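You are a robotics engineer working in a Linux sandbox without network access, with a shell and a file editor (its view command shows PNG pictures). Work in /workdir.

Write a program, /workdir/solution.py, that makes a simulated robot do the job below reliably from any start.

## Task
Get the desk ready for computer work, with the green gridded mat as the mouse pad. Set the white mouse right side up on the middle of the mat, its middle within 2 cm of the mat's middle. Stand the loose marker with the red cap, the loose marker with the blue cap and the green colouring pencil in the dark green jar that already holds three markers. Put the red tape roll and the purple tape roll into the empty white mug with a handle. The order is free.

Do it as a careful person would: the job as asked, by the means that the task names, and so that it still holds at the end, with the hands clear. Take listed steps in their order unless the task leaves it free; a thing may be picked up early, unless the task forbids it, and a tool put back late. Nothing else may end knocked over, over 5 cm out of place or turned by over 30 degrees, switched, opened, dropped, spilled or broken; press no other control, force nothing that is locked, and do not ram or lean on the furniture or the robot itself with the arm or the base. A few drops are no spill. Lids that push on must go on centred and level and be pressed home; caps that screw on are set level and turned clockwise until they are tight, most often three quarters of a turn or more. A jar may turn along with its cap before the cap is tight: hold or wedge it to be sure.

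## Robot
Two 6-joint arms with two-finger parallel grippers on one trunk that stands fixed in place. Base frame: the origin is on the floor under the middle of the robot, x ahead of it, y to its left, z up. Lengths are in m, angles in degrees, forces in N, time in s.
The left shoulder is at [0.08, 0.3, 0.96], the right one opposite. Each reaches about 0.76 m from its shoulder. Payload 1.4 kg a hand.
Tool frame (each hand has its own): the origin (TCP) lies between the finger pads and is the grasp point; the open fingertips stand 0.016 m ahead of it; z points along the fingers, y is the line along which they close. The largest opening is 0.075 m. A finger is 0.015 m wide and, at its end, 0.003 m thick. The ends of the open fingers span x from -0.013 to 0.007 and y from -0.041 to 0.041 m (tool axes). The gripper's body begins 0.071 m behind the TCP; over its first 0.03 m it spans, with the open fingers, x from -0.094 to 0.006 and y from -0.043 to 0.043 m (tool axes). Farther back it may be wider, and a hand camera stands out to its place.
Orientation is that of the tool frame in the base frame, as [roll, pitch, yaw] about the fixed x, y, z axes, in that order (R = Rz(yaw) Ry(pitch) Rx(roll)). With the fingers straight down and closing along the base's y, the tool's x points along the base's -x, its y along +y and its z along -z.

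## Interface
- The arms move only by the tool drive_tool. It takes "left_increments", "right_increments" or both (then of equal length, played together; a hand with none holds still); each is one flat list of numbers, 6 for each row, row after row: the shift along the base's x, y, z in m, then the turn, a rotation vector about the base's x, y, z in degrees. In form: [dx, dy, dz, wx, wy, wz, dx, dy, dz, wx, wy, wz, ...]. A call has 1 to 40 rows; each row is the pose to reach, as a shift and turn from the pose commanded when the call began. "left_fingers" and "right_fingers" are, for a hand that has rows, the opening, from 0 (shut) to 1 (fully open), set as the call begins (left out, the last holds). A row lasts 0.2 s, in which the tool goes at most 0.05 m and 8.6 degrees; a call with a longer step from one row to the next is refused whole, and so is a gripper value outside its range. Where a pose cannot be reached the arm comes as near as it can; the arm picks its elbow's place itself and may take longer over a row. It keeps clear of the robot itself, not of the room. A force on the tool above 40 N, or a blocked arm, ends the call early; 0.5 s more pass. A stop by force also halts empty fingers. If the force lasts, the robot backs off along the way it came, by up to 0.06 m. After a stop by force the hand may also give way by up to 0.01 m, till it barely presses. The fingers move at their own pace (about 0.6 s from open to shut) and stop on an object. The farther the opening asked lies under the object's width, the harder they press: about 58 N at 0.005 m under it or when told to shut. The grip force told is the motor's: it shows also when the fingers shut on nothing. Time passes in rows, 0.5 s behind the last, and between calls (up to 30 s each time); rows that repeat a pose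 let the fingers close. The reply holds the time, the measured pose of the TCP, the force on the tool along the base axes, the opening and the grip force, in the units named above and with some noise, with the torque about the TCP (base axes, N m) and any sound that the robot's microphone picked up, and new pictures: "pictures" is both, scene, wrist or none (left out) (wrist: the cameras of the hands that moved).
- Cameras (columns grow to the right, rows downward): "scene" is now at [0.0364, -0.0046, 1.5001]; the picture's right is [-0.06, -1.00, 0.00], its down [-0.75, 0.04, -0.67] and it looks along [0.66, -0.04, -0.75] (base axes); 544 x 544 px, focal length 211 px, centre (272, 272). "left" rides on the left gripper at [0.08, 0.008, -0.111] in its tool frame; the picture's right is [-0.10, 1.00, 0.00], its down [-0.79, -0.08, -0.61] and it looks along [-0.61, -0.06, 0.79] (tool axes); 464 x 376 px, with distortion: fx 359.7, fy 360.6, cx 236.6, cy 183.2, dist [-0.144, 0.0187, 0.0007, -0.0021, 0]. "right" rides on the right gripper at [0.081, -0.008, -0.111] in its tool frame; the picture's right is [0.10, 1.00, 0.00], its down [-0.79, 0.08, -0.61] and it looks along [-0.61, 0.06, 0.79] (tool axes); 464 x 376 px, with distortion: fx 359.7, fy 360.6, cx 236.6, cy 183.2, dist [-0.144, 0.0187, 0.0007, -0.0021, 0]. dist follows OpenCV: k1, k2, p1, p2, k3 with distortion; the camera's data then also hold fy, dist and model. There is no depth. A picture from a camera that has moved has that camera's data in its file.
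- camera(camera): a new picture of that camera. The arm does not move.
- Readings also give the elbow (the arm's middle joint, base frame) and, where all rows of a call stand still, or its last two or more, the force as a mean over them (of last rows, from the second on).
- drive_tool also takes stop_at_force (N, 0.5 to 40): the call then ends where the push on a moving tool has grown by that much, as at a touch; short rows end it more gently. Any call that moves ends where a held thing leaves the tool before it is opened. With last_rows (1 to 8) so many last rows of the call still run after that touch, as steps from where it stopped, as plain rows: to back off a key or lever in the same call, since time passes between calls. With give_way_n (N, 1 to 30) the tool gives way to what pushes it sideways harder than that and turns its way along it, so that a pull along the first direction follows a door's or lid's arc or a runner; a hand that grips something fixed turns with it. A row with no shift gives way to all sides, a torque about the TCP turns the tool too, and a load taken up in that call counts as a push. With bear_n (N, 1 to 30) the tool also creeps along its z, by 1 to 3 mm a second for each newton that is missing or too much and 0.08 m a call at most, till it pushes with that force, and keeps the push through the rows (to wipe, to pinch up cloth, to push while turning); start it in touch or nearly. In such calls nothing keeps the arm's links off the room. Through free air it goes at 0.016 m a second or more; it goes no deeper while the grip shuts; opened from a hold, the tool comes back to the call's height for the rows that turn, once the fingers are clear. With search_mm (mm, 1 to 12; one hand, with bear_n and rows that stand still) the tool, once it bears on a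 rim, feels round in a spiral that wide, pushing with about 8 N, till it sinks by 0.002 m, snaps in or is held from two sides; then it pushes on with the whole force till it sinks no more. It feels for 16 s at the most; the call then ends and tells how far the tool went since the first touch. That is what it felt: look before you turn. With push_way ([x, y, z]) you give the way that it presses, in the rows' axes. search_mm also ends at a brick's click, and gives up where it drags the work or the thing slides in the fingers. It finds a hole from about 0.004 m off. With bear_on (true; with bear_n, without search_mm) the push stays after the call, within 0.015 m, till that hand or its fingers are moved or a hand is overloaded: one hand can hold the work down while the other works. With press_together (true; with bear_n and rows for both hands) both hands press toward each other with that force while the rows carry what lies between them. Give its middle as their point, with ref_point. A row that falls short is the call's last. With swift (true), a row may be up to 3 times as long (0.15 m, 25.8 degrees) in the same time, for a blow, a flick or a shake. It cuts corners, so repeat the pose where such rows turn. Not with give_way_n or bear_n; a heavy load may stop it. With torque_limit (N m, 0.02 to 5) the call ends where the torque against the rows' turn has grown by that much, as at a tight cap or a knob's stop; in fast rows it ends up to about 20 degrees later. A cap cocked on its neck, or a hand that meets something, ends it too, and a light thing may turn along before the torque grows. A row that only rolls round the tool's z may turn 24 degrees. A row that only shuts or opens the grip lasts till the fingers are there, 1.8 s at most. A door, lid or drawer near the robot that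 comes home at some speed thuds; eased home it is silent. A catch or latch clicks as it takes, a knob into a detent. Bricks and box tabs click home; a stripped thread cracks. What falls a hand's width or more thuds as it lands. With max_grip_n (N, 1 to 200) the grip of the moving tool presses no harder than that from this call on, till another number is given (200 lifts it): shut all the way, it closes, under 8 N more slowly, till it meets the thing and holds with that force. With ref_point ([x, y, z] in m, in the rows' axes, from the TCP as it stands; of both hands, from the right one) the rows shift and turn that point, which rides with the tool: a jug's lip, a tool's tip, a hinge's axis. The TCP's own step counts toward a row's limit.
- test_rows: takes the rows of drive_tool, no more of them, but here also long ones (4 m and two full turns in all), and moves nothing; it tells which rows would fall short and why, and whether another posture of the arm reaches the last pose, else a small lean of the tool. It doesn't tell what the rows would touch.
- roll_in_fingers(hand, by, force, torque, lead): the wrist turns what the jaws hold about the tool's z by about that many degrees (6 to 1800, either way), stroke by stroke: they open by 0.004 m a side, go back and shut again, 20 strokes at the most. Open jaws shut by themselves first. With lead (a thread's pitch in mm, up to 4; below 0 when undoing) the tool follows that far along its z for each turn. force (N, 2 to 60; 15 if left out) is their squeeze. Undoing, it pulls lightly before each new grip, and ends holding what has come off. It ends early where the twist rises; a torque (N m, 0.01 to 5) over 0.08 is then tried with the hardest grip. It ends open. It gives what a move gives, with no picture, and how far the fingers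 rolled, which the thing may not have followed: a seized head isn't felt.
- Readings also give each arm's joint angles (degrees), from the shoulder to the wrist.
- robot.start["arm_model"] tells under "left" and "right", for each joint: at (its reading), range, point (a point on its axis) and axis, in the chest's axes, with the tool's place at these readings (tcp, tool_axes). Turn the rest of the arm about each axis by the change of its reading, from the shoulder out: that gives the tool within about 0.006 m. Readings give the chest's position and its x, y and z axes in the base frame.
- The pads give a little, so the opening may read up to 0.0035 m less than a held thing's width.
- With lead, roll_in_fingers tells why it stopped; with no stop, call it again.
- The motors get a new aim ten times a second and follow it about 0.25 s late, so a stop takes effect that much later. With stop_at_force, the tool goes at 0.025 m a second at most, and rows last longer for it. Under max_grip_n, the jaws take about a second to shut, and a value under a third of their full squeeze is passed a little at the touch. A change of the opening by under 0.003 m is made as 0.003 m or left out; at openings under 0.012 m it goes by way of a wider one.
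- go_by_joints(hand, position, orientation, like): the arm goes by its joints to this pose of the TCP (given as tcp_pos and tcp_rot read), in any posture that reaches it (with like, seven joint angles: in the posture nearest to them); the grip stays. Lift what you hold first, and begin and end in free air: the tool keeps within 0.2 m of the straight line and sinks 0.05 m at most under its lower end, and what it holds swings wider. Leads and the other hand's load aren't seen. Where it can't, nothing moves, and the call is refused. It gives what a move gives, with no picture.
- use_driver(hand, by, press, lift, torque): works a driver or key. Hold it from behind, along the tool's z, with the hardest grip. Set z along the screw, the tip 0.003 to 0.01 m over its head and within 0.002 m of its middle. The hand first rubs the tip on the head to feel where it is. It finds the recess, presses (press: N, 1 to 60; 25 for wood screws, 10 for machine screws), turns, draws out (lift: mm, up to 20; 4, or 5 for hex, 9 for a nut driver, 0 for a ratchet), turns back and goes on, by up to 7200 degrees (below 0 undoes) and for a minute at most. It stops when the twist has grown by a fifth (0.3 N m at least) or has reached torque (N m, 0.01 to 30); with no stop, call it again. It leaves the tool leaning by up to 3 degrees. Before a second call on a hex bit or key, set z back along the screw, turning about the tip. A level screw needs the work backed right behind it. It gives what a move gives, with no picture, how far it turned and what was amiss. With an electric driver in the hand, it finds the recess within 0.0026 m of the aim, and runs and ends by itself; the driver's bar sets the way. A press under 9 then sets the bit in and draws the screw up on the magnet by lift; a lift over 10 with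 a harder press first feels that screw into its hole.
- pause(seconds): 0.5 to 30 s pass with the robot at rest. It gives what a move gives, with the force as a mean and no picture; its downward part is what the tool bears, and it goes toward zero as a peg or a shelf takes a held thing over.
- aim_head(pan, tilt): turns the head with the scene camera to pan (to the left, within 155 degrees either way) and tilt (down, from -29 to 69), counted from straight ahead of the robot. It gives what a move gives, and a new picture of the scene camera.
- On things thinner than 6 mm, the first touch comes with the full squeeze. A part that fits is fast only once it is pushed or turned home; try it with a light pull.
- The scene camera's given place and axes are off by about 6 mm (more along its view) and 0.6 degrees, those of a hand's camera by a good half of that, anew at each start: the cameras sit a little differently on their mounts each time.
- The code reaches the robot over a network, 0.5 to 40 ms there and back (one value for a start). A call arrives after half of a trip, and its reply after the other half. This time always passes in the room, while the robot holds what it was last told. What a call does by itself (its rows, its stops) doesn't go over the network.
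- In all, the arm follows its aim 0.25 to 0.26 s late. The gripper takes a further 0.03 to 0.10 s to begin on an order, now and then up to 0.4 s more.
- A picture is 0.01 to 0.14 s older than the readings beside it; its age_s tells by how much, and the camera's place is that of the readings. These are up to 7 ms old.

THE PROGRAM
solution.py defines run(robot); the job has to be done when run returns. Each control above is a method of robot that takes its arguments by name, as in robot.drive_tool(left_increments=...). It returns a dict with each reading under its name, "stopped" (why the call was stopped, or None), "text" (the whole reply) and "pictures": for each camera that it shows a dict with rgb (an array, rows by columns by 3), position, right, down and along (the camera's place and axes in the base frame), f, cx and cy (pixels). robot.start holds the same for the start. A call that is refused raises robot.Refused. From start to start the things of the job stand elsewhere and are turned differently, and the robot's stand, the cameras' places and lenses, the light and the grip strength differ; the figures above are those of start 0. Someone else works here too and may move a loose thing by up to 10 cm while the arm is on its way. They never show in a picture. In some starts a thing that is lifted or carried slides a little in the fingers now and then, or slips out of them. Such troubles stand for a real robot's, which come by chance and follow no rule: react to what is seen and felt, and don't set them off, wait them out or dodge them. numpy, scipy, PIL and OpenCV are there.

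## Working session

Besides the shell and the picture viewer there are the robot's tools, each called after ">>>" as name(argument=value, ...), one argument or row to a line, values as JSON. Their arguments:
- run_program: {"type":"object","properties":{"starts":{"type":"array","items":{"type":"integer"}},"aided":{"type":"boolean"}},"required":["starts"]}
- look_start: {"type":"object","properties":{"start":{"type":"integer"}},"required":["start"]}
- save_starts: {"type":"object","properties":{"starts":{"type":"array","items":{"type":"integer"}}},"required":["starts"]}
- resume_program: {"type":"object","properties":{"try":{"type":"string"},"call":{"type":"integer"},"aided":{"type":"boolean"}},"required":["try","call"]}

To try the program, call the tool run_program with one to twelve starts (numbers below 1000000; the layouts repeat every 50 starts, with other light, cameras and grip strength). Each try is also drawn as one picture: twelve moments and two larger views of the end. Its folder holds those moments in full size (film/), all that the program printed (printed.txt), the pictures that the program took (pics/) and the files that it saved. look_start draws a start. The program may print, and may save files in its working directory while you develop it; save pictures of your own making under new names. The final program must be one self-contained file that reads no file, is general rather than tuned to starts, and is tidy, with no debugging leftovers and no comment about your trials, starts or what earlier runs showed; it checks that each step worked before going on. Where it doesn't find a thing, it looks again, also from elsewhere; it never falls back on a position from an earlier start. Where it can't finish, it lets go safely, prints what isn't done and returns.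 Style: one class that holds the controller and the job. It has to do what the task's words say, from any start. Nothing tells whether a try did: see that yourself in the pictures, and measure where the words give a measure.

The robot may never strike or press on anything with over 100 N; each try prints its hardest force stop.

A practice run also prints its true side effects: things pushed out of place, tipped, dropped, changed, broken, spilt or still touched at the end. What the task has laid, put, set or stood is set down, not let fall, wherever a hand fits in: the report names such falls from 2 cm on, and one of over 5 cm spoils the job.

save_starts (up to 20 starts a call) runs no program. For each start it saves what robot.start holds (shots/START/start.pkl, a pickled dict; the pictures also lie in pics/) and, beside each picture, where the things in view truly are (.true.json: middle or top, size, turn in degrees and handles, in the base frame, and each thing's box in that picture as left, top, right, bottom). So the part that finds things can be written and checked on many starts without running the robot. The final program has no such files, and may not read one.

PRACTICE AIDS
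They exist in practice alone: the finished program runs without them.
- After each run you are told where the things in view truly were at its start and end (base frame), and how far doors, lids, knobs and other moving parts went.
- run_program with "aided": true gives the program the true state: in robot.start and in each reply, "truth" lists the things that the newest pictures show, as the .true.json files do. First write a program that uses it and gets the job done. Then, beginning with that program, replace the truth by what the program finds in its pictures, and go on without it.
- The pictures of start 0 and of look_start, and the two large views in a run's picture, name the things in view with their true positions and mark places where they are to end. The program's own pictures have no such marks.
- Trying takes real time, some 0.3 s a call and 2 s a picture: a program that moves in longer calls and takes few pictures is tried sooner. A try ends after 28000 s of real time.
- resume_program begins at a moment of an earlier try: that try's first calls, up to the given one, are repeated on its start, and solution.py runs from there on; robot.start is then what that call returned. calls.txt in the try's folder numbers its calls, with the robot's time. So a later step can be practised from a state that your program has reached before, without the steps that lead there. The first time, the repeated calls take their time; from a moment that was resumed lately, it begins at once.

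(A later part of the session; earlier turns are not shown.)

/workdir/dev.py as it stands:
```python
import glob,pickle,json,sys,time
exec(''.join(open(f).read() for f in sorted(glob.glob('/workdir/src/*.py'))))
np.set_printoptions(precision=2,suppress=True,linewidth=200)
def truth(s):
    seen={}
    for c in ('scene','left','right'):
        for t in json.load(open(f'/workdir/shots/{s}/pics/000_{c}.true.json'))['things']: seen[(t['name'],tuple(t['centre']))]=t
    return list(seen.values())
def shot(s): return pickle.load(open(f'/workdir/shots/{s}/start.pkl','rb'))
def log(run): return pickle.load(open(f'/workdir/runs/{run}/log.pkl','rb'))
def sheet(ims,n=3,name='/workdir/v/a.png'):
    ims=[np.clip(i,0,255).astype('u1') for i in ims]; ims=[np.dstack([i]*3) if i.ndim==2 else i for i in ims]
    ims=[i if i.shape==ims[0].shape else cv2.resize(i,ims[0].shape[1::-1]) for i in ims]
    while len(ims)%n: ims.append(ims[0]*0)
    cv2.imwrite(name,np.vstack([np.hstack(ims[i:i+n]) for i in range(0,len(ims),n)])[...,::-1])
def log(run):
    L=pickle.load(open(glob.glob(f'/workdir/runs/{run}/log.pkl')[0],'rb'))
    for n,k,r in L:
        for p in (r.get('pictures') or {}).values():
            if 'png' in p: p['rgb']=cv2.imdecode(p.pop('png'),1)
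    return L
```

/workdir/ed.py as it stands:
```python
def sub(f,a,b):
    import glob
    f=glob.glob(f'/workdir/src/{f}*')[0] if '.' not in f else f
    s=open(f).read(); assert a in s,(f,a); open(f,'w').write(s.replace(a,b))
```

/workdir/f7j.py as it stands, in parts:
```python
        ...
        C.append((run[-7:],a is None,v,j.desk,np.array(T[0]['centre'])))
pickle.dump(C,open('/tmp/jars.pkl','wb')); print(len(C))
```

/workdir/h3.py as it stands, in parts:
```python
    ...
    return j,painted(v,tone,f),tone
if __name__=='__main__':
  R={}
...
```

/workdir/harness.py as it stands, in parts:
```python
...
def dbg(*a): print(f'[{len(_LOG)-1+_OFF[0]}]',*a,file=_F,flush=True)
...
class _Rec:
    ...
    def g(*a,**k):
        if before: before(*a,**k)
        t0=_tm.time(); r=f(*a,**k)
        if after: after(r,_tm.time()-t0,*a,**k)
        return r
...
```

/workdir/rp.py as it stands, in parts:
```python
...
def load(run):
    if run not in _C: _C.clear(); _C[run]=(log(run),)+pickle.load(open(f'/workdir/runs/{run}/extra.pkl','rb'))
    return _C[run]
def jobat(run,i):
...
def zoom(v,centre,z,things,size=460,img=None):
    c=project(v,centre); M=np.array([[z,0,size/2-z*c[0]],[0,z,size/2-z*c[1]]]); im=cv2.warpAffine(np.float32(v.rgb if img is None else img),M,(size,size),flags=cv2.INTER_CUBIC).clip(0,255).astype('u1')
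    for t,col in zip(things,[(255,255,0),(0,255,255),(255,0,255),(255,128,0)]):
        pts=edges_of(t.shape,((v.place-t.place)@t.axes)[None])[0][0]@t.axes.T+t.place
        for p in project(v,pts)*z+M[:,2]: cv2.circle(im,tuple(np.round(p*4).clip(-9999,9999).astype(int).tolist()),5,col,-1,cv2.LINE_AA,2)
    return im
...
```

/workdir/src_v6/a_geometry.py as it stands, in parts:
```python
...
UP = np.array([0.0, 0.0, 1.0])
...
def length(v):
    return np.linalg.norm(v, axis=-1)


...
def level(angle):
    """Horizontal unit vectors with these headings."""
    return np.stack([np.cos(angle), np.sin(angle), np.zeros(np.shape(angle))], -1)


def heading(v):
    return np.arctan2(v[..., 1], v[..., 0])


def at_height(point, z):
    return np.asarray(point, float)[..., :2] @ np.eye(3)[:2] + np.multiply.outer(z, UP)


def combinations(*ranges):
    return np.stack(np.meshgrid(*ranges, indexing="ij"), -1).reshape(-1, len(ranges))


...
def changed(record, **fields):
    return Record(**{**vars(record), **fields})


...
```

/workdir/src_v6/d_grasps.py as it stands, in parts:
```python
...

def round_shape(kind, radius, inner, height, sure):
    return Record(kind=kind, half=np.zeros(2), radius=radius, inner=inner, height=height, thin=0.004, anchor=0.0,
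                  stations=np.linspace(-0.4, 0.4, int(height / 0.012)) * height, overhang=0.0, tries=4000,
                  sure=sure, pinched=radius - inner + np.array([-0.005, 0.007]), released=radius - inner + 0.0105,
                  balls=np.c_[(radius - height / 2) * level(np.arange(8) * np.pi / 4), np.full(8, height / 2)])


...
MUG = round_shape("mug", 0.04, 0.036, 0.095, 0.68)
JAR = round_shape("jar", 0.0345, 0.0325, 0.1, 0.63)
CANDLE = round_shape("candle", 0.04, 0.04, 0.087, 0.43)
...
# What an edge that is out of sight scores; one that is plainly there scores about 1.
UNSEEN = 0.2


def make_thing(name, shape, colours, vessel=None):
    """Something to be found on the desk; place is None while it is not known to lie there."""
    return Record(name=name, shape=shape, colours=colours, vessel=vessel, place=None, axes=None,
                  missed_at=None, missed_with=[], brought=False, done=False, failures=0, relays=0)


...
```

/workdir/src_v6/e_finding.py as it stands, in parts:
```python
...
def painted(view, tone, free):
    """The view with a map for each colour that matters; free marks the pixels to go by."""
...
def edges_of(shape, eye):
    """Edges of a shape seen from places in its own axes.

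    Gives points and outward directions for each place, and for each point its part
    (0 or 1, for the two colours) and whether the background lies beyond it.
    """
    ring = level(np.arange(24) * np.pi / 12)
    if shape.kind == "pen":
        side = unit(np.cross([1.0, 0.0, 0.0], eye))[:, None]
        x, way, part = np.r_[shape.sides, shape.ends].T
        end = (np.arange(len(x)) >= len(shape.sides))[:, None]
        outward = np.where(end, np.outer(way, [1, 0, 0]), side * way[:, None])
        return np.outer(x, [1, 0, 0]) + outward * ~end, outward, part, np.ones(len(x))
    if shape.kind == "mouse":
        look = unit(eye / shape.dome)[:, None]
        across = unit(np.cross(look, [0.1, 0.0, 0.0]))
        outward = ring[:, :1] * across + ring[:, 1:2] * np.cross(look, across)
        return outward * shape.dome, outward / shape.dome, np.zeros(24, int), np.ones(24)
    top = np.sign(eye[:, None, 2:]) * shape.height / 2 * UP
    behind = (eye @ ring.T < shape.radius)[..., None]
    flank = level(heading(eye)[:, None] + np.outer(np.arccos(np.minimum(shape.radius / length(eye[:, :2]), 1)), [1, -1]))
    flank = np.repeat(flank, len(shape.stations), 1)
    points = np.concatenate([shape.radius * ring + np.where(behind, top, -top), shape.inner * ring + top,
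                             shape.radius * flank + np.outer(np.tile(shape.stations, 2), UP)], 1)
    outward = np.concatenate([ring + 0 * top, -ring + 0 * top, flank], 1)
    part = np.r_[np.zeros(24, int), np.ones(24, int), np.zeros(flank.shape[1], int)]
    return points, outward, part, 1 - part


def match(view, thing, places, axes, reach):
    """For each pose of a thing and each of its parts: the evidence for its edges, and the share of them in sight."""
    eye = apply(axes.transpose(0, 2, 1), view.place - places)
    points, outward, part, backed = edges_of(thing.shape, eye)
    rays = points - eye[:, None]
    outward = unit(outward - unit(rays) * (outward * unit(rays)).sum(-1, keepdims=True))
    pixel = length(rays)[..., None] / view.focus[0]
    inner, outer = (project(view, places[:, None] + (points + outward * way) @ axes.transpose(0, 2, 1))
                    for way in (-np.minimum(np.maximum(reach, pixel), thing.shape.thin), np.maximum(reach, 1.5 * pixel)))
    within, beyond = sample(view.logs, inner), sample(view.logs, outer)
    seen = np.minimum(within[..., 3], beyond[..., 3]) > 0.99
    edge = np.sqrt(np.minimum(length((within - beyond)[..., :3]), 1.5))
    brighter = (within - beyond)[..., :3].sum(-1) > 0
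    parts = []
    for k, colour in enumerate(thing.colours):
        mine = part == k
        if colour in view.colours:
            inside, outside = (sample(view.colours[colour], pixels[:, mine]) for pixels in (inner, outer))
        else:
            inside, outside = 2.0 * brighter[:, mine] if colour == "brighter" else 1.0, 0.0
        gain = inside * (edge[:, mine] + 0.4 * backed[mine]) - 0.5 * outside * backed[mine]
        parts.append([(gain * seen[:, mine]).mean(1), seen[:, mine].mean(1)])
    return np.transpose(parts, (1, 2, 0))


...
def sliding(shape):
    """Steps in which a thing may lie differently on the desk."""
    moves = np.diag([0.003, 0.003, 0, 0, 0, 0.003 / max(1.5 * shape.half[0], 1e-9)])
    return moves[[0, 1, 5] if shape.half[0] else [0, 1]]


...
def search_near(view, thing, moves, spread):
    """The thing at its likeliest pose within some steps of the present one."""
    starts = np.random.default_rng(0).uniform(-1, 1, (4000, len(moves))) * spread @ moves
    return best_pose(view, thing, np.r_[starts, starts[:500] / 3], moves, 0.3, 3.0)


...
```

```bash
cd /workdir && cat h7.py h8.py rp.py harness.py; cat summ.sh; ls runs/017_start209; tail -60 runs/017_start209/dbg.txt
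```

```text
from rp import *
ims=[]
for run,i in (('016_start109',58),('016_start109',69),('016_start159',58)):
    j,v,a=jobat(run,i); t=j.loose[0]
    ims+=[zoom(v,t.place,1.6,[t],320),zoom(v,t.place,1.6,[],320,np.dstack([v.colours['red']*255]*3))]
    c=project(v,t.place+np.array([[.019,0,.0075],[-.019,0,.0075],[0,.019,.0075],[0,-.019,.0075]])); print(sample(v.rgb,c).round(),np.exp(a.tone).round())
sheet(ims[0::2]+ims[1::2],3)
import re,glob,numpy as np,collections
R=collections.defaultdict(list)
for f in sorted(glob.glob('runs/01[2-9]*/dbg.txt')+glob.glob('runs/02*/dbg.txt')):
    for l in open(f):
        m=re.match(r'\[(\d+)\]\s+near (.*?) ([\d.]+) shift.*err \[(.*)\]',l)
        if m:
            e=np.hypot(*[int(x) for x in m[4].split()[:2]])
            R[m[2].strip()].append((float(m[3]),round(e),f.split('/')[1].replace('_start',':'),int(m[1])))
for k,v in R.items():
    g=sorted(x for x in v if x[1]<12); b=sorted((x for x in v if x[1]>=12),reverse=True)
    print(k,len(g),'pct',np.percentile([x[0] for x in g],[5,25,50]).round(2),'err95',np.percentile([x[1] for x in g],95),'\n   low',g[:4],'\n   bad',b[:3])
from dev import *
_C={}
def load(run):
    if run not in _C: _C.clear(); _C[run]=(log(run),)+pickle.load(open(f'/workdir/runs/{run}/extra.pkl','rb'))
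    return _C[run]
def jobat(run,i):
    L,V,S=load(run); j=DeskJob(Record(start=L[0][2] if 'arm_model' in L[0][2] and len(L[0][2].get('pictures') or {})==3 else shot(0))); cur={}
    for n,k,o in L[:i+1]: cur={**cur,**o}
    j.reply=cur; pl,ax,b=V[i]; d=pickle.loads(b); ref=j.standing+j.loose; vars(j).update(d)
    for t,r in zip(j.standing+j.loose,ref): t.shape=r.shape; t.colours=r.colours
    for a in j.arms:
        a.lens.rgb=np.zeros((376,464,3),'f4'); a.error=np.r_[a.error,np.zeros(len(ERROR_SPREAD)-len(a.error))]
        if a.hold: a.hold.shape=min([t.shape for t in ref],key=lambda s:abs(s.radius-a.hold.shape.radius))
    c,p=list(L[i][2]['pictures'].items())[0]; v=changed(make_view(p),place=pl,axes=ax)
    if c=='scene': f=robot_mask(v,j.arms,[j.joints(a) for a in j.arms]); v=painted(v,desk_tone([v],j.mat,f),f) if j.mat is not None else v; a=None
    else: a=j.arms[c=='right']; v=painted(v,a.tone,finger_mask(a,j.width(a))) if a.tone is not None else v
    return j,v,a
def zoom(v,centre,z,things,size=460,img=None):
    c=project(v,centre); M=np.array([[z,0,size/2-z*c[0]],[0,z,size/2-z*c[1]]]); im=cv2.warpAffine(np.float32(v.rgb if img is None else img),M,(size,size),flags=cv2.INTER_CUBIC).clip(0,255).astype('u1')
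    for t,col in zip(things,[(255,255,0),(0,255,255),(255,0,255),(255,128,0)]):
        pts=edges_of(t.shape,((v.place-t.place)@t.axes)[None])[0][0]@t.axes.T+t.place
        for p in project(v,pts)*z+M[:,2]: cv2.circle(im,tuple(np.round(p*4).clip(-9999,9999).astype(int).tolist()),5,col,-1,cv2.LINE_AA,2)
    return im
def heldof(j,a,t):
    p,R=j.pose(a); return changed(t,place=p+R@a.hold.place,axes=R@a.hold.axes)


import pickle as _pk, traceback as _tb, time as _tm, copy as _cp
_LOG=[]; _F=open('dbg.txt','w'); _VIEWS={}; _STATES={}
np.set_printoptions(precision=3,suppress=True,linewidth=200)
def dbg(*a): print(f'[{len(_LOG)-1+_OFF[0]}]',*a,file=_F,flush=True)
_OFF=[0]
class _Rec:
    def __init__(s,r): s._r=r; s.start=r.start; s.Refused=r.Refused; _LOG.append(('start',{},r.start))
    def __getattr__(s,n):
        def f(**k):
            o=getattr(s._r,n)(**k); _LOG.append((n,k,o))
            ex=[l for l in o['text'].split('\n') if not l.startswith(('left_','right_','time_s','chest','head','taken')) and 'joints allow' not in l]
            if ex or o.get('stopped'): dbg('  reply:',o.get('stopped'),ex)
            return o
        return f
def _save():
    for n,k,r in _LOG:
        for p in (r.get('pictures') or {}).values():
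            if 'rgb' in p: p['png']=cv2.imencode('.png',p.pop('rgb'))[1]
    _pk.dump(_LOG,open('log.pkl','wb')); _pk.dump((_VIEWS,_STATES),open('extra.pkl','wb'))
_NAMES={'pen':('paint marker','colouring pencil'),'roll':('washi tape roll',),'mouse':('wireless mouse',),'jar':('marker jar',),'mug':('blank mug',)}
def _terr(t):
    T=[u for u in _LOG[-1][2].get('truth',[]) if u['name'] in _NAMES.get(t.shape.kind,())]
    if not T: return ''
    P=[np.array(u['centre'])-(level(np.radians(u['yaw']))*.0185 if t.shape is MUG else 0) for u in T]
    return 'err '+str((min([t.place-p for p in P],key=length)*1000).round().astype(int))
def mm(v): return (np.asarray(v)*1000).round().astype(int)
def _wrap(owner,name,after=None,before=None):
    f=owner[name] if isinstance(owner,dict) else getattr(owner,name)
    def g(*a,**k):
        if before: before(*a,**k)
        t0=_tm.time(); r=f(*a,**k)
        if after: after(r,_tm.time()-t0,*a,**k)
        return r
    owner.__setitem__(name,g) if isinstance(owner,dict) else setattr(owner,name,g)
def _state(j):
    d={k:v for k,v in vars(j).items() if k not in('robot','reply')}
    keep=[a.lens.rgb for a in j.arms]
    for a in j.arms: a.lens.rgb=None
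    b=_pk.dumps(d)
    for a,r in zip(j.arms,keep): a.lens.rgb=r
    return b
def _unstate(j,b):
    d=_pk.loads(b); ref=j.standing+j.loose; vars(j).update(d)
    for t,r in zip(j.standing+j.loose,ref): t.shape=r.shape
    for a in j.arms:
        a.lens.rgb=np.zeros((376,464,3),'f4')
        if a.hold: a.hold.shape=[t.shape for t in ref if t.shape.kind==a.hold.shape.kind and t.shape.radius==a.hold.shape.radius][0]
G=globals()
_wrap(G,'search_desk',lambda r,dt,v,t,d: (t.place is None or length(t.place-r.place)>.008 or r.score<t.shape.sure+.05) and (r.score>.6*t.shape.sure or not t.done) and dbg(f'   desk {t.name[-12:]} {r.score:.2f}',mm(r.place[:2]),round(np.degrees(heading(r.axes[:,0]))),_terr(r)))
_wrap(G,'search_near',lambda r,dt,v,t,m,s: s>1 and dbg(f'   near {t.name[-12:]} {r.score:.2f} shift',mm(r.place-t.place),f'{np.degrees(apart(r.axes,t.axes)):.1f}deg',_terr(r)) or (s<=1 and r.score<.5 and dbg(f'   still {t.name} {r.score:.2f}')))
_wrap(G,'colour_within',lambda r,dt,v,t: dbg(f'   within {t.name} {r*1e4:.2f}'))
_wrap(G,'find_desk',lambda r,dt,*a: dbg('desk',[np.r_[mm(b.place[:2]@b.axes[:2,:2]-b.half),mm(b.place[:2]@b.axes[:2,:2]+b.half)].tolist() for b in [r[0]]+r[1][2:]],np.degrees(heading(r[0].axes[:,0])).round(1)))
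_wrap(G,'fit_arm',lambda r,dt,a,S,sh=None: sh is not None and dbg('fit',a.hand,len(S),np.degrees(r[:6]).round(1),'hand',(r[18:]*1000).round(1),'resid',(1000*length(arm_misfit(a,S,r)[:,:3])).round(1)))
_wrap(G,'find_path',lambda r,dt,*a,**k: (r is None or dt>3) and dbg('   path',None if r is None else len(r),a[4],f'{dt:.1f}s'))
def _keepview(r,dt,j,*a): _VIEWS[len(_LOG)-1]=(r.place,r.axes,_state(j))
_wrap(DeskJob,'hand_view',_keepview); _wrap(DeskJob,'head_view',_keepview)
_wrap(DeskJob,'calibrate_head',lambda r,dt,j: dbg('mat',mm(j.mat[:2]),np.degrees(j.mat[2]).round(1),j.head_error))
_wrap(DeskJob,'follow_mat',lambda r,dt,j,v: r and dbg('MAT MOVED',j.mat))
def _sv(j,things): _STATES[len(_LOG)-1+_OFF[0]]=_state(j); dbg('survey t=',j.reply['time_s'])
_wrap(DeskJob,'survey',before=_sv)
_wrap(DeskJob,'plan',lambda g,dt,j,t: dbg(f' plan {t.name} {g.arm.hand} cost {g.cost:.1f} relay {g.relay and g.relay.hand} {dt:.0f}s z',(t.axes@g.axes)[:,2].round(2)))
_wrap(DeskJob,'grip',lambda r,dt,j,a,o: dbg(f'  grip {o:.3f} -> {j.width(a)}',mm(j.pose(a)[0]),j.reply[a.hand+'_wrist_force']))
_wrap(DeskJob,'lower',lambda r,dt,j,a,p,R: dbg('  lower left',mm(j.pose(a)[0]-p),j.reply[a.hand+'_wrist_force']))
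_wrap(DeskJob,'line_up',lambda r,dt,j,a,t,b: dbg(f'  lined up cost {r.cost:.1f}',mm(r.places[-1]),r.axes[:,2].round(2),'hold',mm(a.hold.place),'err',mm(j.pose(a)[0]-r.places[0])))
_print=print
def _attempt(s,step,*a,**k):
    try: step(*a,**k); return True
    except (RuntimeError,s.robot.Refused) as e: _print(f'Trouble: {e}.'); dbg('TROUBLE',e,[f.name for f in _tb.extract_tb(e.__traceback__) if f.name not in('g','_attempt')]); return False
DeskJob.attempt=_attempt
def main(robot):
    j=DeskJob(robot)
    if 'STATE' in G:
        import base64; _OFF[0]=STATE_AT; _unstate(j,base64.b64decode(STATE)); j.calibrate=lambda:None
        _i=j.inspect; n=[0]
        def once(v,*a):
            n[0]+=1
            if n[0]>2: return _i(v,*a)
        j.inspect=once
    j.work(); dbg('end t=',j.reply['time_s'])
def run(robot):
    try: main(_Rec(robot))
    except Exception: print(_tb.format_exc()[-1500:]); dbg(_tb.format_exc())
    finally: _save()
#!/bin/bash
# short digest of runs
for r in "$@"; do echo "== $r $(tail -1 runs/$r/printed.txt) $(tail -1 runs/$r/dbg.txt)"; grep -h "TROUBLE\|MAT MOVED\|path None 0.01\|Traceback\|Error" runs/$r/dbg.txt | cut -c1-190; grep -h " plan " runs/$r/dbg.txt | awk '{for(i=1;i<=NF;i++) if($i=="cost") printf "%s:%s%s%s ", substr($(i-3),1,3), substr($(i-1),1,1), ($(i+3)=="None"?"":">" substr($(i+3),1,1)), $(i+1)} END{print ""}'; grep -A1 "lined up" runs/$r/dbg.txt | grep "lower left" | sed 's/.*lower left \[\([^]]*\)\].*/\1/' | awk '{printf "%s ",$3} END{print "left"}'; grep -h "within" runs/$r/dbg.txt | awk '{printf "%s ",$NF} END{print "within"}'; done
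calls.txt
dbg.txt
extra.pkl
film
film.png
log.pkl
pics
printed.txt
solution.py
[252] survey t= 586.1
[254]    desk rk green jar 0.62 [325 510] 0 err [ 5 -3  0]
[254]    desk the blue cap 0.66 [347 543] 59 err [  8  44 -67]
[254] TROUBLE there is no way to take hold of the white mouse ['put_away', 'reach_for', 'plan']
[254] survey t= 593.7
[255]    desk rk green jar 0.61 [321 515] 0 err [1 2 0]
[255]    desk the blue cap 0.65 [347 544] 58 err [  8  45 -67]
[255] TROUBLE there is no way to take hold of the white mouse ['put_away', 'reach_for', 'plan']
[255] survey t= 596.4
[256]    desk rk green jar 0.62 [320 515] 0 err [0 2 0]
[256]    desk the blue cap 0.66 [347 544] 58 err [  8  45 -67]
[256] TROUBLE there is no way to take hold of the white mouse ['put_away', 'reach_for', 'plan']
[256] survey t= 599.1
[257]    desk rk green jar 0.62 [325 510] 0 err [ 5 -3  0]
[257]    desk the blue cap 0.63 [347 544] 59 err [  8  45 -67]
[258]    desk rk green jar 0.65 [320 517] 0 err [0 4 0]
[260]    near rk green jar 0.34 shift [3 0 0] 0.0deg err [3 4 0]
[260] TROUBLE the dark green jar is not where it was seen ['put_away', 'inspect', 'measure']
[260] survey t= 611.7
[262]    desk rk green jar 0.59 [318 516] 0 err [-2  3  0]
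[262]    desk the blue cap 0.71 [346 548] 56 err [  7  49 -67]
[263]    desk rk green jar 0.63 [318 517] 0 err [-2  4  0]
[264]    desk rk green jar 0.63 [321 515] 0 err [1 2 0]
[266]    near rk green jar 0.32 shift [2 2 0] 0.0deg err [3 4 0]
[266] TROUBLE the dark green jar is not where it was seen ['put_away', 'inspect', 'measure']
[266] survey t= 631.1
[268]    desk rk green jar 0.60 [325 510] 0 err [ 5 -3  0]
[268]    desk the blue cap 0.64 [346 544] 59 err [  7  45 -67]
[269]    desk rk green jar 0.63 [318 517] 0 err [-2  4  0]
[271]    near rk green jar 0.34 shift [ 5 -1  0] 0.0deg err [3 4 0]
[271] TROUBLE the dark green jar is not where it was seen ['put_away', 'inspect', 'measure']
[271] survey t= 648.5
[273]    desk rk green jar 0.59 [324 510] 0 err [ 4 -3  0]
[274]    desk rk green jar 0.65 [319 516] 0 err [-1  3  0]
[276]    near rk green jar 0.34 shift [4 0 0] 0.0deg err [3 3 0]
[276] TROUBLE the dark green jar is not where it was seen ['put_away', 'inspect', 'measure']
[276] survey t= 665.5
[278]    desk rk green jar 0.59 [319 516] 0 err [-1  3  0]
[279]    desk rk green jar 0.66 [320 518] 0 err [0 5 0]
[281]    near rk green jar 0.35 shift [ 5 -1  0] 0.0deg err [4 4 0]
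[281] TROUBLE the dark green jar is not where it was seen ['put_away', 'inspect', 'measure']
[281] survey t= 682.5
[283]    desk rk green jar 0.60 [325 511] 0 err [ 5 -2  0]
[284]    desk rk green jar 0.64 [318 517] 0 err [-2  4  0]
[286]    near rk green jar 0.34 shift [5 0 0] 0.0deg err [3 5 0]
[286] TROUBLE the dark green jar is not where it was seen ['put_away', 'inspect', 'measure']
[286] survey t= 699.4
[288]    desk rk green jar 0.59 [324 510] 0 err [ 4 -3  0]
[288] TROUBLE there is no way to take hold of the white mouse ['put_away', 'reach_for', 'plan']
[288] survey t= 706.8
[289]    desk rk green jar 0.61 [325 511] 0 err [ 5 -2  0]
[289] TROUBLE there is no way to take hold of the white mouse ['put_away', 'reach_for', 'plan']
[289] survey t= 709.0
[290]    desk rk green jar 0.62 [325 511] 0 err [ 5 -2  0]
[290] TROUBLE there is no way to take hold of the white mouse ['put_away', 'reach_for', 'plan']
[290] survey t= 711.3
[291]    desk rk green jar 0.60 [325 511] 0 err [ 5 -2  0]
[291]    desk  the red cap 0.54 [369 563] 33 err [ 30  64 -67]
[291]    desk the blue cap 0.70 [345 546] 56 err [  6  47 -67]
[291] end t= 713.6
```

```bash
cd /workdir && grep -n "green jar" runs/017_start209/dbg.txt | grep near | head -30; cat > h11.py <<'E'
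from rp import *
ims=[];ms=[]
import re
run='017_start209'
idx=[int(m[1]) for m in re.finditer(r'\[(\d+)\]\s+near rk green jar',open(f'runs/{run}/dbg.txt').read())]
for i in [idx[0],231,260]:
    j,v,a=jobat(run,i); t=j.jar
    if t.place is None: t.place=np.array([.32,.513,.8])
    f=search_near(v,t,sliding(JAR),18); print(i,a and a.hand,f.score,f.place, match(v,f,f.place[None],f.axes[None],0.0003)[:,0].round(2).tolist(), np.exp(a.tone).round())
    ims.append(zoom(v,f.place,1.6,[f],400)); ms.append(zoom(v,f.place,1.6,[],400,np.dstack([v.colours['olive']*255]*3)))
sheet(ims+ms,3)
E
python3 h11.py; grep -n "make_thing" src/m_*.py
```

```text
15:[51]    near rk green jar 0.51 shift [-1 -6  0] 0.0deg err [-1 -3  0]
53:[146]    near rk green jar 0.47 shift [1 5 0] 0.0deg err [0 2 0]
83:[231]    near rk green jar 0.35 shift [4 5 0] 0.0deg err [3 6 0]
89:[236]    near rk green jar 0.36 shift [5 0 0] 0.0deg err [3 3 0]
95:[241]    near rk green jar 0.36 shift [6 2 0] 0.0deg err [4 6 0]
101:[246]    near rk green jar 0.32 shift [6 2 0] 0.0deg err [4 6 0]
108:[252]    near rk green jar 0.32 shift [4 2 0] 0.0deg err [5 4 0]
126:[260]    near rk green jar 0.34 shift [3 0 0] 0.0deg err [3 4 0]
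133:[266]    near rk green jar 0.32 shift [2 2 0] 0.0deg err [3 4 0]
139:[271]    near rk green jar 0.34 shift [ 5 -1  0] 0.0deg err [3 4 0]
144:[276]    near rk green jar 0.34 shift [4 0 0] 0.0deg err [3 3 0]
149:[281]    near rk green jar 0.35 shift [ 5 -1  0] 0.0deg err [4 4 0]
154:[286]    near rk green jar 0.34 shift [5 0 0] 0.0deg err [3 5 0]
51 left 0.5075525413128303 [0.32 0.51 0.8 ] [[0.28, 0.74], [0.8, 1.0]] [152. 137. 138.]
231 left 0.349140125648139 [0.32 0.52 0.8 ] [[0.18, 0.64], [0.92, 1.0]] [152. 137. 138.]
260 left 0.33582335099812605 [0.32 0.52 0.8 ] [[0.14, 0.67], [0.85, 1.0]] [152. 137. 138.]
13:        self.mug = make_thing("white mug", MUG, ("white", "brighter"))
14:        self.jar = make_thing("dark green jar", JAR, ("olive", None))
15:        self.standing = [self.mug, self.jar, make_thing("candle", CANDLE, ("dark", None))]
16:        self.mouse = make_thing("white mouse", MOUSE, ("white",))
17:        self.loose = [make_thing("red tape roll", ROLL, ("red", "red"), self.mug),
18:                      make_thing("purple tape roll", ROLL, ("purple", "purple"), self.mug),
19:                      make_thing("marker with the red cap", MARKER, ("red", "white"), self.jar),
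20:                      make_thing("marker with the blue cap", MARKER, ("blue", "white"), self.jar),
21:                      make_thing("green pencil", PENCIL, ("green", "green"), self.jar), self.mouse]
```

View /workdir/v/a.png

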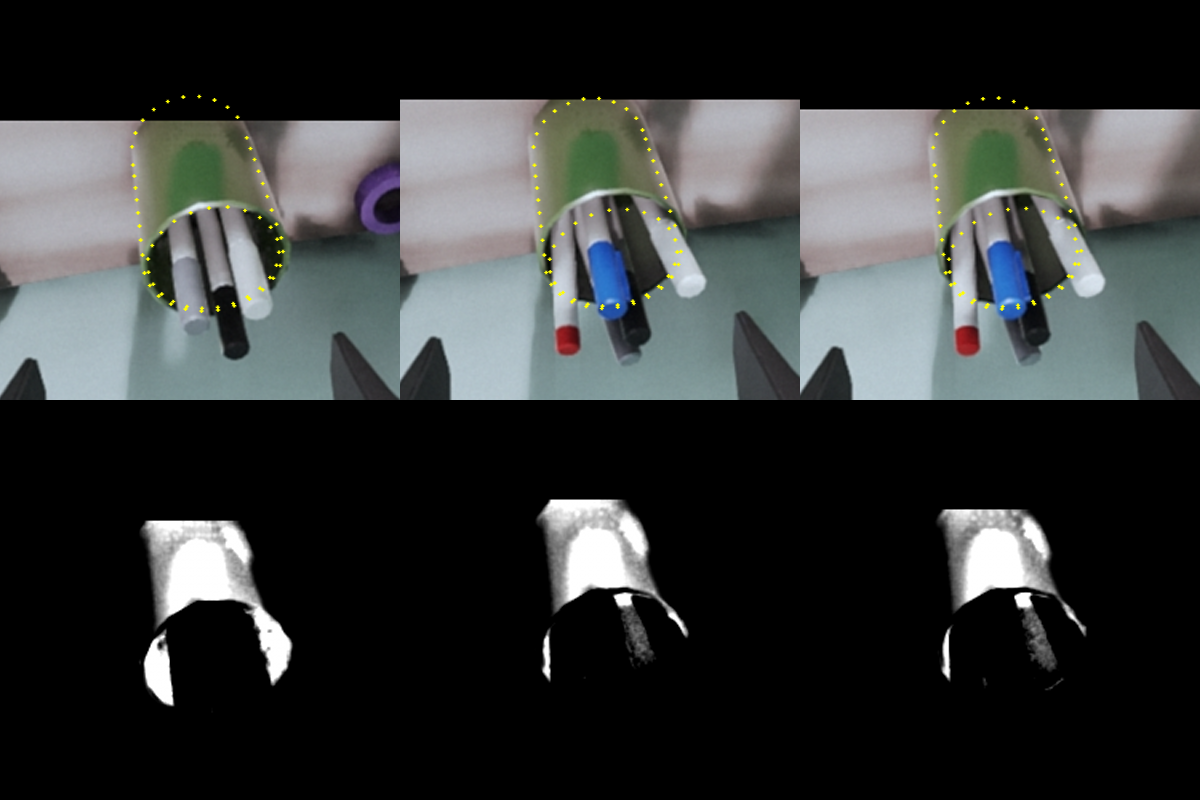

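```bash
cd /workdir && cat > h12.py <<'E'
from rp import *
import re,glob
D=[]
for f in sorted(glob.glob('runs/01[4-7]*/dbg.txt')):
    run=f.split('/')[1]
    idx=[int(m[1]) for m in re.finditer(r'\[(\d+)\]\s+near rk green jar [^\n]*',open(f).read())]
    L,V,S=load(run)
    for i in idx[:9]:
        if i not in V: continue
        j,v,a=jobat(run,i)
        if a is None: continue
        T=[u for u in L[i][2].get('truth',[]) if u['name']=='marker jar']
        if not T: continue
        D.append(dict(run=run,i=i,rgb=v.rgb.astype('u1'),view=changed(v,rgb=None,logs=None,colours=None),tone=a.tone,free=v.logs[...,3]>0.5,true=np.array(T[0]['centre']),held=any(b.hold for b in j.arms),place=j.jar.place))
for d in D: d['rgb']=cv2.imencode('.png',d['rgb'])[1]; d['free']=np.packbits(d['free'])
pickle.dump(D,open('/tmp/jars.pkl','wb')); print(len(D))
E
time python3 h12.py
```

```text
164
real	0m15.777s
user	0m19.251s
sys	0m0.655s
```

```bash
cd /workdir && cat > h13.py <<'E'
from dev import *
import sys
D=pickle.load(open('/tmp/jars.pkl','rb'))
def getview(d):
    rgb=cv2.imdecode(d['rgb'],1).astype('f4'); free=np.unpackbits(d['free'])[:376*464].reshape(376,464).astype('f4')
    return painted(changed(d['view'],rgb=rgb),d['tone'],free)
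def evaluate(mod=None,sel=None,false=True):
    rng=np.random.default_rng(1); R=[]
    for d in (D if sel is None else sel):
        v=getview(d)
        if mod: v=mod(v)
        t=make_thing('jar',JAR,('olive',None)); t.axes=np.eye(3); t.place=at_height(d['true'],.8)+np.r_[rng.normal(size=2)*.004,0]
        f=search_near(v,t,sliding(JAR),18); e=(f.place-d['true'])[:2]
        fs=[]
        if false:
            # jar taken away: mask nothing, displace the believed place
            for ang in rng.uniform(0,6.28,2):
                t.place=at_height(d['true'],.8)+level(ang)*rng.uniform(.09,.13); g=search_near(v,t,sliding(JAR),18)
                if length((g.place-d['true'])[:2])>.015: fs.append((g.score,length((g.place-d['true'])[:2])))
        R.append((f.score,length(e)*1000,*max(fs,default=(0,0)),d['run'],d['i'],d['held']))
    s=np.array([r[:3] for r in R]); print('true pct',np.percentile(s[:,0],[0,2,5,25,50]).round(2),'err',np.percentile(s[:,1],[50,75,95,100]).round(1),'false',np.percentile(s[:,2],[50,75,95,100]).round(2))
    return R
if __name__=='__main__':
    R=evaluate()
    for r in sorted(R)[:14]: print(np.round(r[:4],2),r[4:])
    print()
    for r in sorted(R,key=lambda r:-r[2])[:10]: print(np.round(r[:4],3),r[4:])
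    print()
    for r in sorted(R,key=lambda r:-r[1])[:8]: print(np.round(r[:4],3),r[4:])
E
time python3 h13.py
```

```text
true pct [0.31 0.34 0.45 0.55 0.63] err [3.5 4.9 7.2 8.9] false [0.32 0.38 0.47 0.7 ]
[0.31 1.07 0.17 0.1 ] ('017_start209', 252, False)
[0.32 7.19 0.06 0.13] ('017_start209', 246, False)
[0.32 5.25 0.17 0.09] ('017_start209', 266, False)
[0.34 5.06 0.21 0.08] ('017_start209', 260, False)
[0.35 7.07 0.08 0.12] ('017_start209', 231, False)
[0.36 4.46 0.19 0.09] ('017_start209', 236, False)
[0.36 7.29 0.3  0.07] ('017_start209', 241, False)
[0.41 3.2  0.18 0.1 ] ('016_start159', 220, False)
[0.45 3.48 0.32 0.05] ('017_start115', 266, False)
[0.45 2.   0.28 0.1 ] ('017_start101', 219, True)
[0.46 3.88 0.1  0.11] ('017_start105', 288, False)
[0.47 1.44 0.11 0.1 ] ('016_start159', 282, False)
[0.47 1.67 0.21 0.09] ('017_start209', 146, False)
[0.47 4.86 0.21 0.08] ('015_start79', 50, False)

[0.59 1.65 0.7  0.07] ('016_start113', 186, True)
[0.69 1.95 0.64 0.07] ('016_start113', 151, True)
[0.68 5.1  0.52 0.02] ('016_start122', 231, True)
[0.72 2.57 0.51 0.07] ('015_start85', 133, True)
[0.67 4.55 0.49 0.04] ('014_start69', 185, True)
[0.61 4.87 0.49 0.07] ('017_start106', 217, True)
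[0.72 3.17 0.48 0.07] ('015_start85', 164, True)
[0.75 6.15 0.48 0.07] ('015_start77', 146, True)
[0.7  2.64 0.47 0.06] ('014_start70', 217, True)
[0.67 3.56 0.47 0.07] ('014_start57', 145, True)

[0.76 8.93 0.27 0.12] ('016_start129', 213, True)
[0.56 8.56 0.38 0.07] ('016_start122', 181, True)
[0.56 8.42 0.4  0.05] ('017_start121', 218, True)
[0.52 8.42 0.42 0.08] ('015_start78', 173, True)
[0.62 8.38 0.41 0.07] ('017_start110', 227, True)
[0.53 8.15 0.41 0.07] ('015_start78', 204, True)
[0.65 7.35 0.32 0.1 ] ('015_start78', 142, True)
[0.36 7.29 0.3  0.07] ('017_start209', 241, False)
real	1m17.071s
user	1m16.047s
sys	0m3.021s
```

```bash
cd /workdir && cat > h14.py <<'E'
from h13 import *
from rp import zoom
sel=[('016_start113',186),('016_start122',231),('015_start85',133),('014_start69',185),('016_start159',220),('017_start115',266),('017_start101',219),('015_start78',173)]
ims=[];ms=[]
for d in D:
    if (d['run'],d['i']) in sel:
        v=getview(d); ims.append(cv2.resize(v.rgb.astype('u1'),(348,282))); ms.append(cv2.resize(np.dstack([v.colours['olive']*255]*3).astype('u1'),(348,282))); print(d['run'],d['i'])
sheet(ims[:4]+ms[:4]+ims[4:]+ms[4:],4)
E
python3 h14.py
```

```text
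014_start69 185
015_start78 173
015_start85 133
016_start113 186
016_start122 231
016_start159 220
017_start101 219
017_start115 266
```

View /workdir/v/a.png

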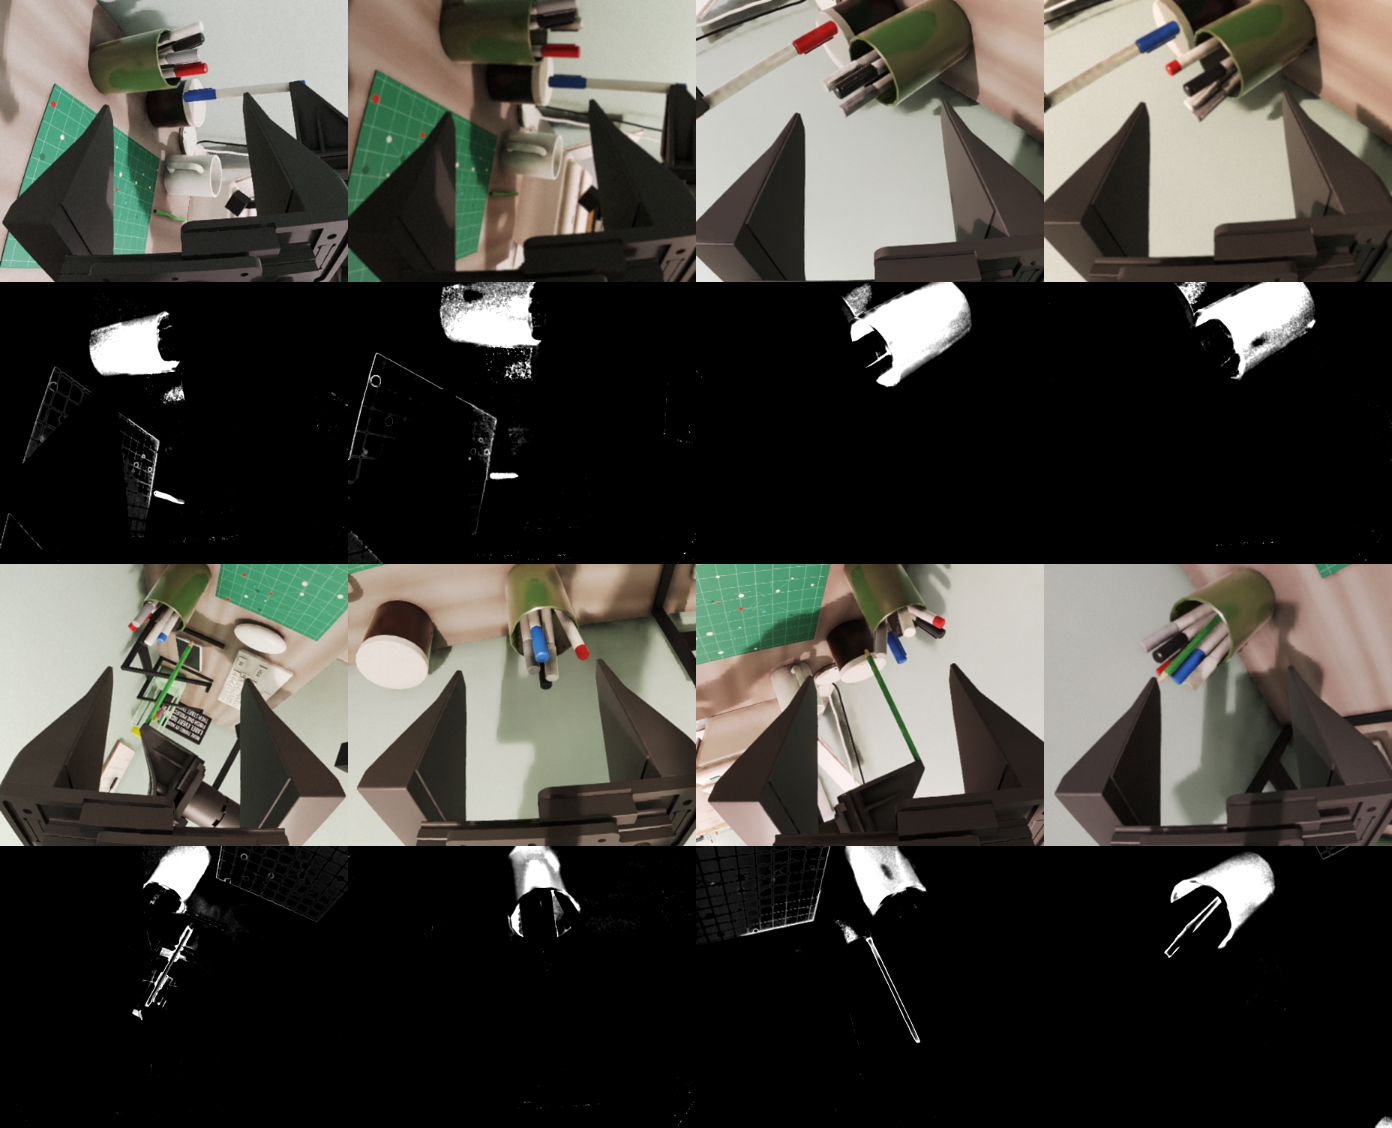

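```bash
cd /workdir && cat dev.py | head -40; cat h3.py h10.py; ls -la /tmp/*.pkl; grep -n "def unit" -A4 src/a_geometry.py; grep -n "def sample" -A12 src/a_geometry.py
```

```text
import glob,pickle,json,sys,time
exec(''.join(open(f).read() for f in sorted(glob.glob('/workdir/src/*.py'))))
np.set_printoptions(precision=2,suppress=True,linewidth=200)
def truth(s):
    seen={}
    for c in ('scene','left','right'):
        for t in json.load(open(f'/workdir/shots/{s}/pics/000_{c}.true.json'))['things']: seen[(t['name'],tuple(t['centre']))]=t
    return list(seen.values())
def shot(s): return pickle.load(open(f'/workdir/shots/{s}/start.pkl','rb'))
def log(run): return pickle.load(open(f'/workdir/runs/{run}/log.pkl','rb'))
def sheet(ims,n=3,name='/workdir/v/a.png'):
    ims=[np.clip(i,0,255).astype('u1') for i in ims]; ims=[np.dstack([i]*3) if i.ndim==2 else i for i in ims]
    ims=[i if i.shape==ims[0].shape else cv2.resize(i,ims[0].shape[1::-1]) for i in ims]
    while len(ims)%n: ims.append(ims[0]*0)
    cv2.imwrite(name,np.vstack([np.hstack(ims[i:i+n]) for i in range(0,len(ims),n)])[...,::-1])
def log(run):
    L=pickle.load(open(glob.glob(f'/workdir/runs/{run}/log.pkl')[0],'rb'))
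    for n,k,r in L:
        for p in (r.get('pictures') or {}).values():
            if 'png' in p: p['rgb']=cv2.imdecode(p.pop('png'),1)
    return L
from rp import *
import dev
D=pickle.load(open('/tmp/heads.pkl','rb'))
def job(d):
    j=DeskJob(Record(start=shot(0))); ref=j.standing+j.loose; vars(j).update(pickle.loads(d['state']))
    for t,r in zip(j.standing+j.loose,ref): t.shape=r.shape; t.colours=r.colours
    v=changed(d['view'],rgb=d['rgb'].astype('f4')); f=d['free'].astype('f4'); tone=desk_tone([v],j.mat,f)
    return j,painted(v,tone,f),tone
if __name__=='__main__':
  R={}
  for d in D:
    j,v,tone=job(d); t=j.loose[4]
    T=[u for u in d['truth'] if u['name']=='colouring pencil' and u['centre'][2]<.77]
    logs=v.logs[...,:3]; r,g,b=np.moveaxis(logs-tone+[0.16,0,-.09],-1,0); warm,cool,light=r-g,b-g,(r+g+b)/3
    out=[]
    for name,G in dict(a=ramp(cool-.24*warm,-.18,-.42)*ramp(warm,.15,0),b=ramp(cool-.24*warm,-.13,-.30)*ramp(warm,.15,0),c=ramp(cool-.24*warm,-.14,-.26)*ramp(warm,.15,0.03)).items():
        v.colours['green']=G*v.logs[...,3]; f=j.search(v,t); e=min([length((f.place-u['centre'])[:2]) for u in T],default=9)
        out.append(f'{f.score:.2f}/{min(e*1000,999):3.0f}')
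    print(d['run'],d['i'],len(T),*out,flush=True)
from h3 import *
def old(v,tone):
    r,g,b=np.moveaxis(v.logs[...,:3]-tone+[0.16,0,-.09],-1,0); warm,cool=r-g,b-g
    return changed(v,colours={**v.colours,'red':v.logs[...,3]*ramp(warm, 0.3, 0.55) * ramp(cool, -0.4, -0.25) * ramp(cool, 0.3, 0.18) * ramp(r, -1.6, -1.1)})
for d in D:
    j,v,tone=job(d)
    for t,nm in ((j.loose[0],'washi tape roll'),(j.loose[2],'paint marker')):
        f=j.search(v,t); e=min([length((f.place-u['centre'])[:2]) for u in d['truth'] if u['name']==nm and u['centre'][2]<.77],default=9)
        if (e>=.012 and f.score>.5) or (e<.012 and f.score<.9): print(d['run'],d['i'],t.name,round(f.score,2),round(j.search(old(v,tone),t).score,2),f.place,round(e,3))
for run,i in (('015_start80',57),('014_start64',57),('016_start126',57)):
    L,V,S=load(run); i=min(k for k in V if k>=56 and L[k][0]=='drive_tool'); j,v,a=jobat(run,i); t=j.loose[0]
    print(run,[round(search_near(w,t,sliding(t.shape),18).score,2) for w in (v,old(v,a.tone))], (v.colours['red']-old(v,a.tone).colours['red']).mean())
-rw-r--r-- 1 agent agent  82796008 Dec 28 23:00 /tmp/heads.pkl
-rw-r--r-- 1 agent agent  43801990 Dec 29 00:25 /tmp/jars.pkl
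-rw-r--r-- 1 agent agent 263361117 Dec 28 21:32 /tmp/mugs.pkl
-rw-r--r-- 1 agent agent 197731032 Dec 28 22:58 /tmp/pencil.pkl
46:def unit(v):
47-    v = np.asarray(v, float)
48-    return v / np.maximum(np.linalg.norm(v, axis=-1, keepdims=True), 1e-12)
49-
50-
240:def sample(image, pixels, outside=0.0):
241-    """Interpolated values of a picture of up to four channels."""
242-    flat = np.reshape(pixels, (-1, 2)).astype(np.float32)
243-    rows = np.pad(flat, ((0, 1024 - len(flat) % 1024), (0, 0))).reshape(-1, 1024, 2)
244-    values = cv2.remap(np.asarray(image, np.float32), rows, None, cv2.INTER_LINEAR, borderValue=(outside,) * 4)
245-    return values.reshape((-1,) + image.shape[2:])[:len(flat)].reshape(pixels.shape[:-1] + image.shape[2:])
246-
247-
248-def blur(image, sigma):
249-    return cv2.GaussianBlur(np.asarray(image, np.float32), (0, 0), sigma)
250-
251-
252-def ramp(value, low, high):
```

```bash
cd /workdir && rm /tmp/mugs.pkl /tmp/pencil.pkl; cat ed.py; python3 - <<'E'
from ed import sub
sub('e_','''    Gives points and outward directions for each place, and for each point its part
    (0 or 1, for the two colours) and whether the background lies beyond it.
''','''    Gives points and outward directions for each place, and for each point its part
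    (each has its colour; FACE is no edge) and whether the background lies beyond it.
''')
sub('e_','''    flank = level(heading(eye)[:, None] + np.outer(np.arccos(np.minimum(shape.radius / length(eye[:, :2]), 1)), [1, -1]))
    flank = np.repeat(flank, len(shape.stations), 1)
    points = np.concatenate([shape.radius * ring + np.where(behind, top, -top), shape.inner * ring + top,
                             shape.radius * flank + np.outer(np.tile(shape.stations, 2), UP)], 1)
    outward = np.concatenate([ring + 0 * top, -ring + 0 * top, flank], 1)
    part = np.r_[np.zeros(24, int), np.ones(24, int), np.zeros(flank.shape[1], int)]
    return points, outward, part, 1 - part
''','''    across, rise = combinations(shape.across, shape.stations).T
    wall = level(heading(eye)[:, None] + np.outer(np.arccos(np.minimum(shape.radius / length(eye[:, :2]), 1)), across))
    points = np.concatenate([shape.radius * ring + np.where(behind, top, -top), shape.inner * ring + top,
                             shape.radius * wall + np.outer(rise, UP)], 1)
    flank = np.abs(across) == 1
    outward = np.concatenate([ring + 0 * top, -ring + 0 * top, wall * flank[:, None]], 1)
    part = np.r_[np.zeros(24, int), np.ones(24, int), np.where(flank, 0, FACE)]
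    return points, outward, part, part == 0
''')
sub('e_','''        gain = inside * (edge[:, mine] + 0.4 * backed[mine]) - 0.5 * outside * backed[mine]
''','''        gain = inside * (edge[:, mine] + 0.4 * backed[mine] + (k == FACE)) - 0.5 * outside * backed[mine]
''')
sub('d_','''def round_shape(kind, radius, inner, height, sure):
    return Record(kind=kind, half=np.zeros(2), radius=radius, inner=inner, height=height, thin=0.004, anchor=0.0,
                  stations=np.linspace(-0.4, 0.4, int(height / 0.012)) * height, overhang=0.0, tries=4000,
''','''def round_shape(kind, radius, inner, height, sure, across=(-1, 1)):
    """A ring or a vessel. Its wall is sought at these places across its width, from flank (-1) to flank (1)."""
    return Record(kind=kind, half=np.zeros(2), radius=radius, inner=inner, height=height, thin=0.004, anchor=0.0,
                  across=across, stations=np.linspace(-0.4, 0.4, int(height / 0.012)) * height, overhang=0.0, tries=4000,
''')
sub('d_','''0.0325, 0.1, 0.63)''','''0.0325, 0.1, 0.63, (-1, -0.5, 0, 0.5, 1))''')
sub('d_','''UNSEEN = 0.2
''','''UNSEEN = 0.2
# The part of a shape that is told by its colour alone.
FACE = 2
''')
sub('m_','("olive", None)','("olive", None, "olive")')
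E
sed -i "s/('olive',None)/('olive',None,'olive')/" h13.py; time python3 h13.py
```

```text
def sub(f,a,b):
    import glob
    f=glob.glob(f'/workdir/src/{f}*')[0] if '.' not in f else f
    s=open(f).read(); assert a in s,(f,a); open(f,'w').write(s.replace(a,b))
true pct [0.34 0.41 0.48 0.64 0.71] err [3.4 4.6 6.8 8.8] false [0.37 0.44 0.55 0.64]
[0.34 6.97 0.04 0.13] ('017_start209', 246, False)
[0.39 4.89 0.08 0.1 ] ('017_start209', 252, False)
[0.39 5.05 0.06 0.12] ('017_start209', 260, False)
[0.41 6.79 0.04 0.1 ] ('017_start209', 231, False)
[0.42 5.56 0.07 0.12] ('017_start209', 266, False)
[0.43 8.05 0.28 0.05] ('017_start209', 241, False)
[0.45 4.48 0.05 0.1 ] ('017_start209', 236, False)
[0.47 2.87 0.08 0.1 ] ('016_start159', 220, False)
[0.48 3.6  0.06 0.11] ('016_start109', 266, False)
[0.49 1.13 0.24 0.08] ('016_start109', 51, False)
[0.5  3.91 0.06 0.11] ('017_start105', 288, False)
[0.5  2.67 0.36 0.04] ('016_start109', 214, False)
[0.51 2.43 0.2  0.09] ('017_start209', 146, False)
[0.52 4.56 0.28 0.07] ('017_start105', 50, False)

[0.77 5.11 0.64 0.02] ('016_start122', 231, True)
[0.86 3.45 0.61 0.02] ('017_start110', 152, True)
[0.76 4.62 0.6  0.04] ('014_start69', 185, True)
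[0.8  4.94 0.59 0.04] ('014_start69', 154, True)
[0.75 1.93 0.56 0.06] ('016_start113', 151, True)
[0.73 1.28 0.56 0.06] ('016_start109', 268, False)
[0.7  4.34 0.55 0.03] ('015_start79', 223, True)
[0.79 3.11 0.55 0.07] ('015_start85', 164, True)
[0.68 1.63 0.55 0.06] ('016_start113', 186, True)
[0.84 1.76 0.55 0.06] ('016_start159', 148, True)

[0.59 8.8  0.52 0.08] ('015_start78', 173, True)
[0.83 8.74 0.3  0.06] ('016_start129', 213, True)
[0.72 8.21 0.48 0.06] ('017_start110', 227, True)
[0.43 8.05 0.28 0.05] ('017_start209', 241, False)
[0.6  7.96 0.44 0.07] ('015_start78', 204, True)
[0.69 7.34 0.35 0.11] ('015_start78', 142, True)
[0.69 7.21 0.42 0.07] ('017_start103', 181, True)
[0.34 6.97 0.04 0.13] ('017_start209', 246, False)
real	1m48.874s
user	1m46.804s
sys	0m4.284s
```

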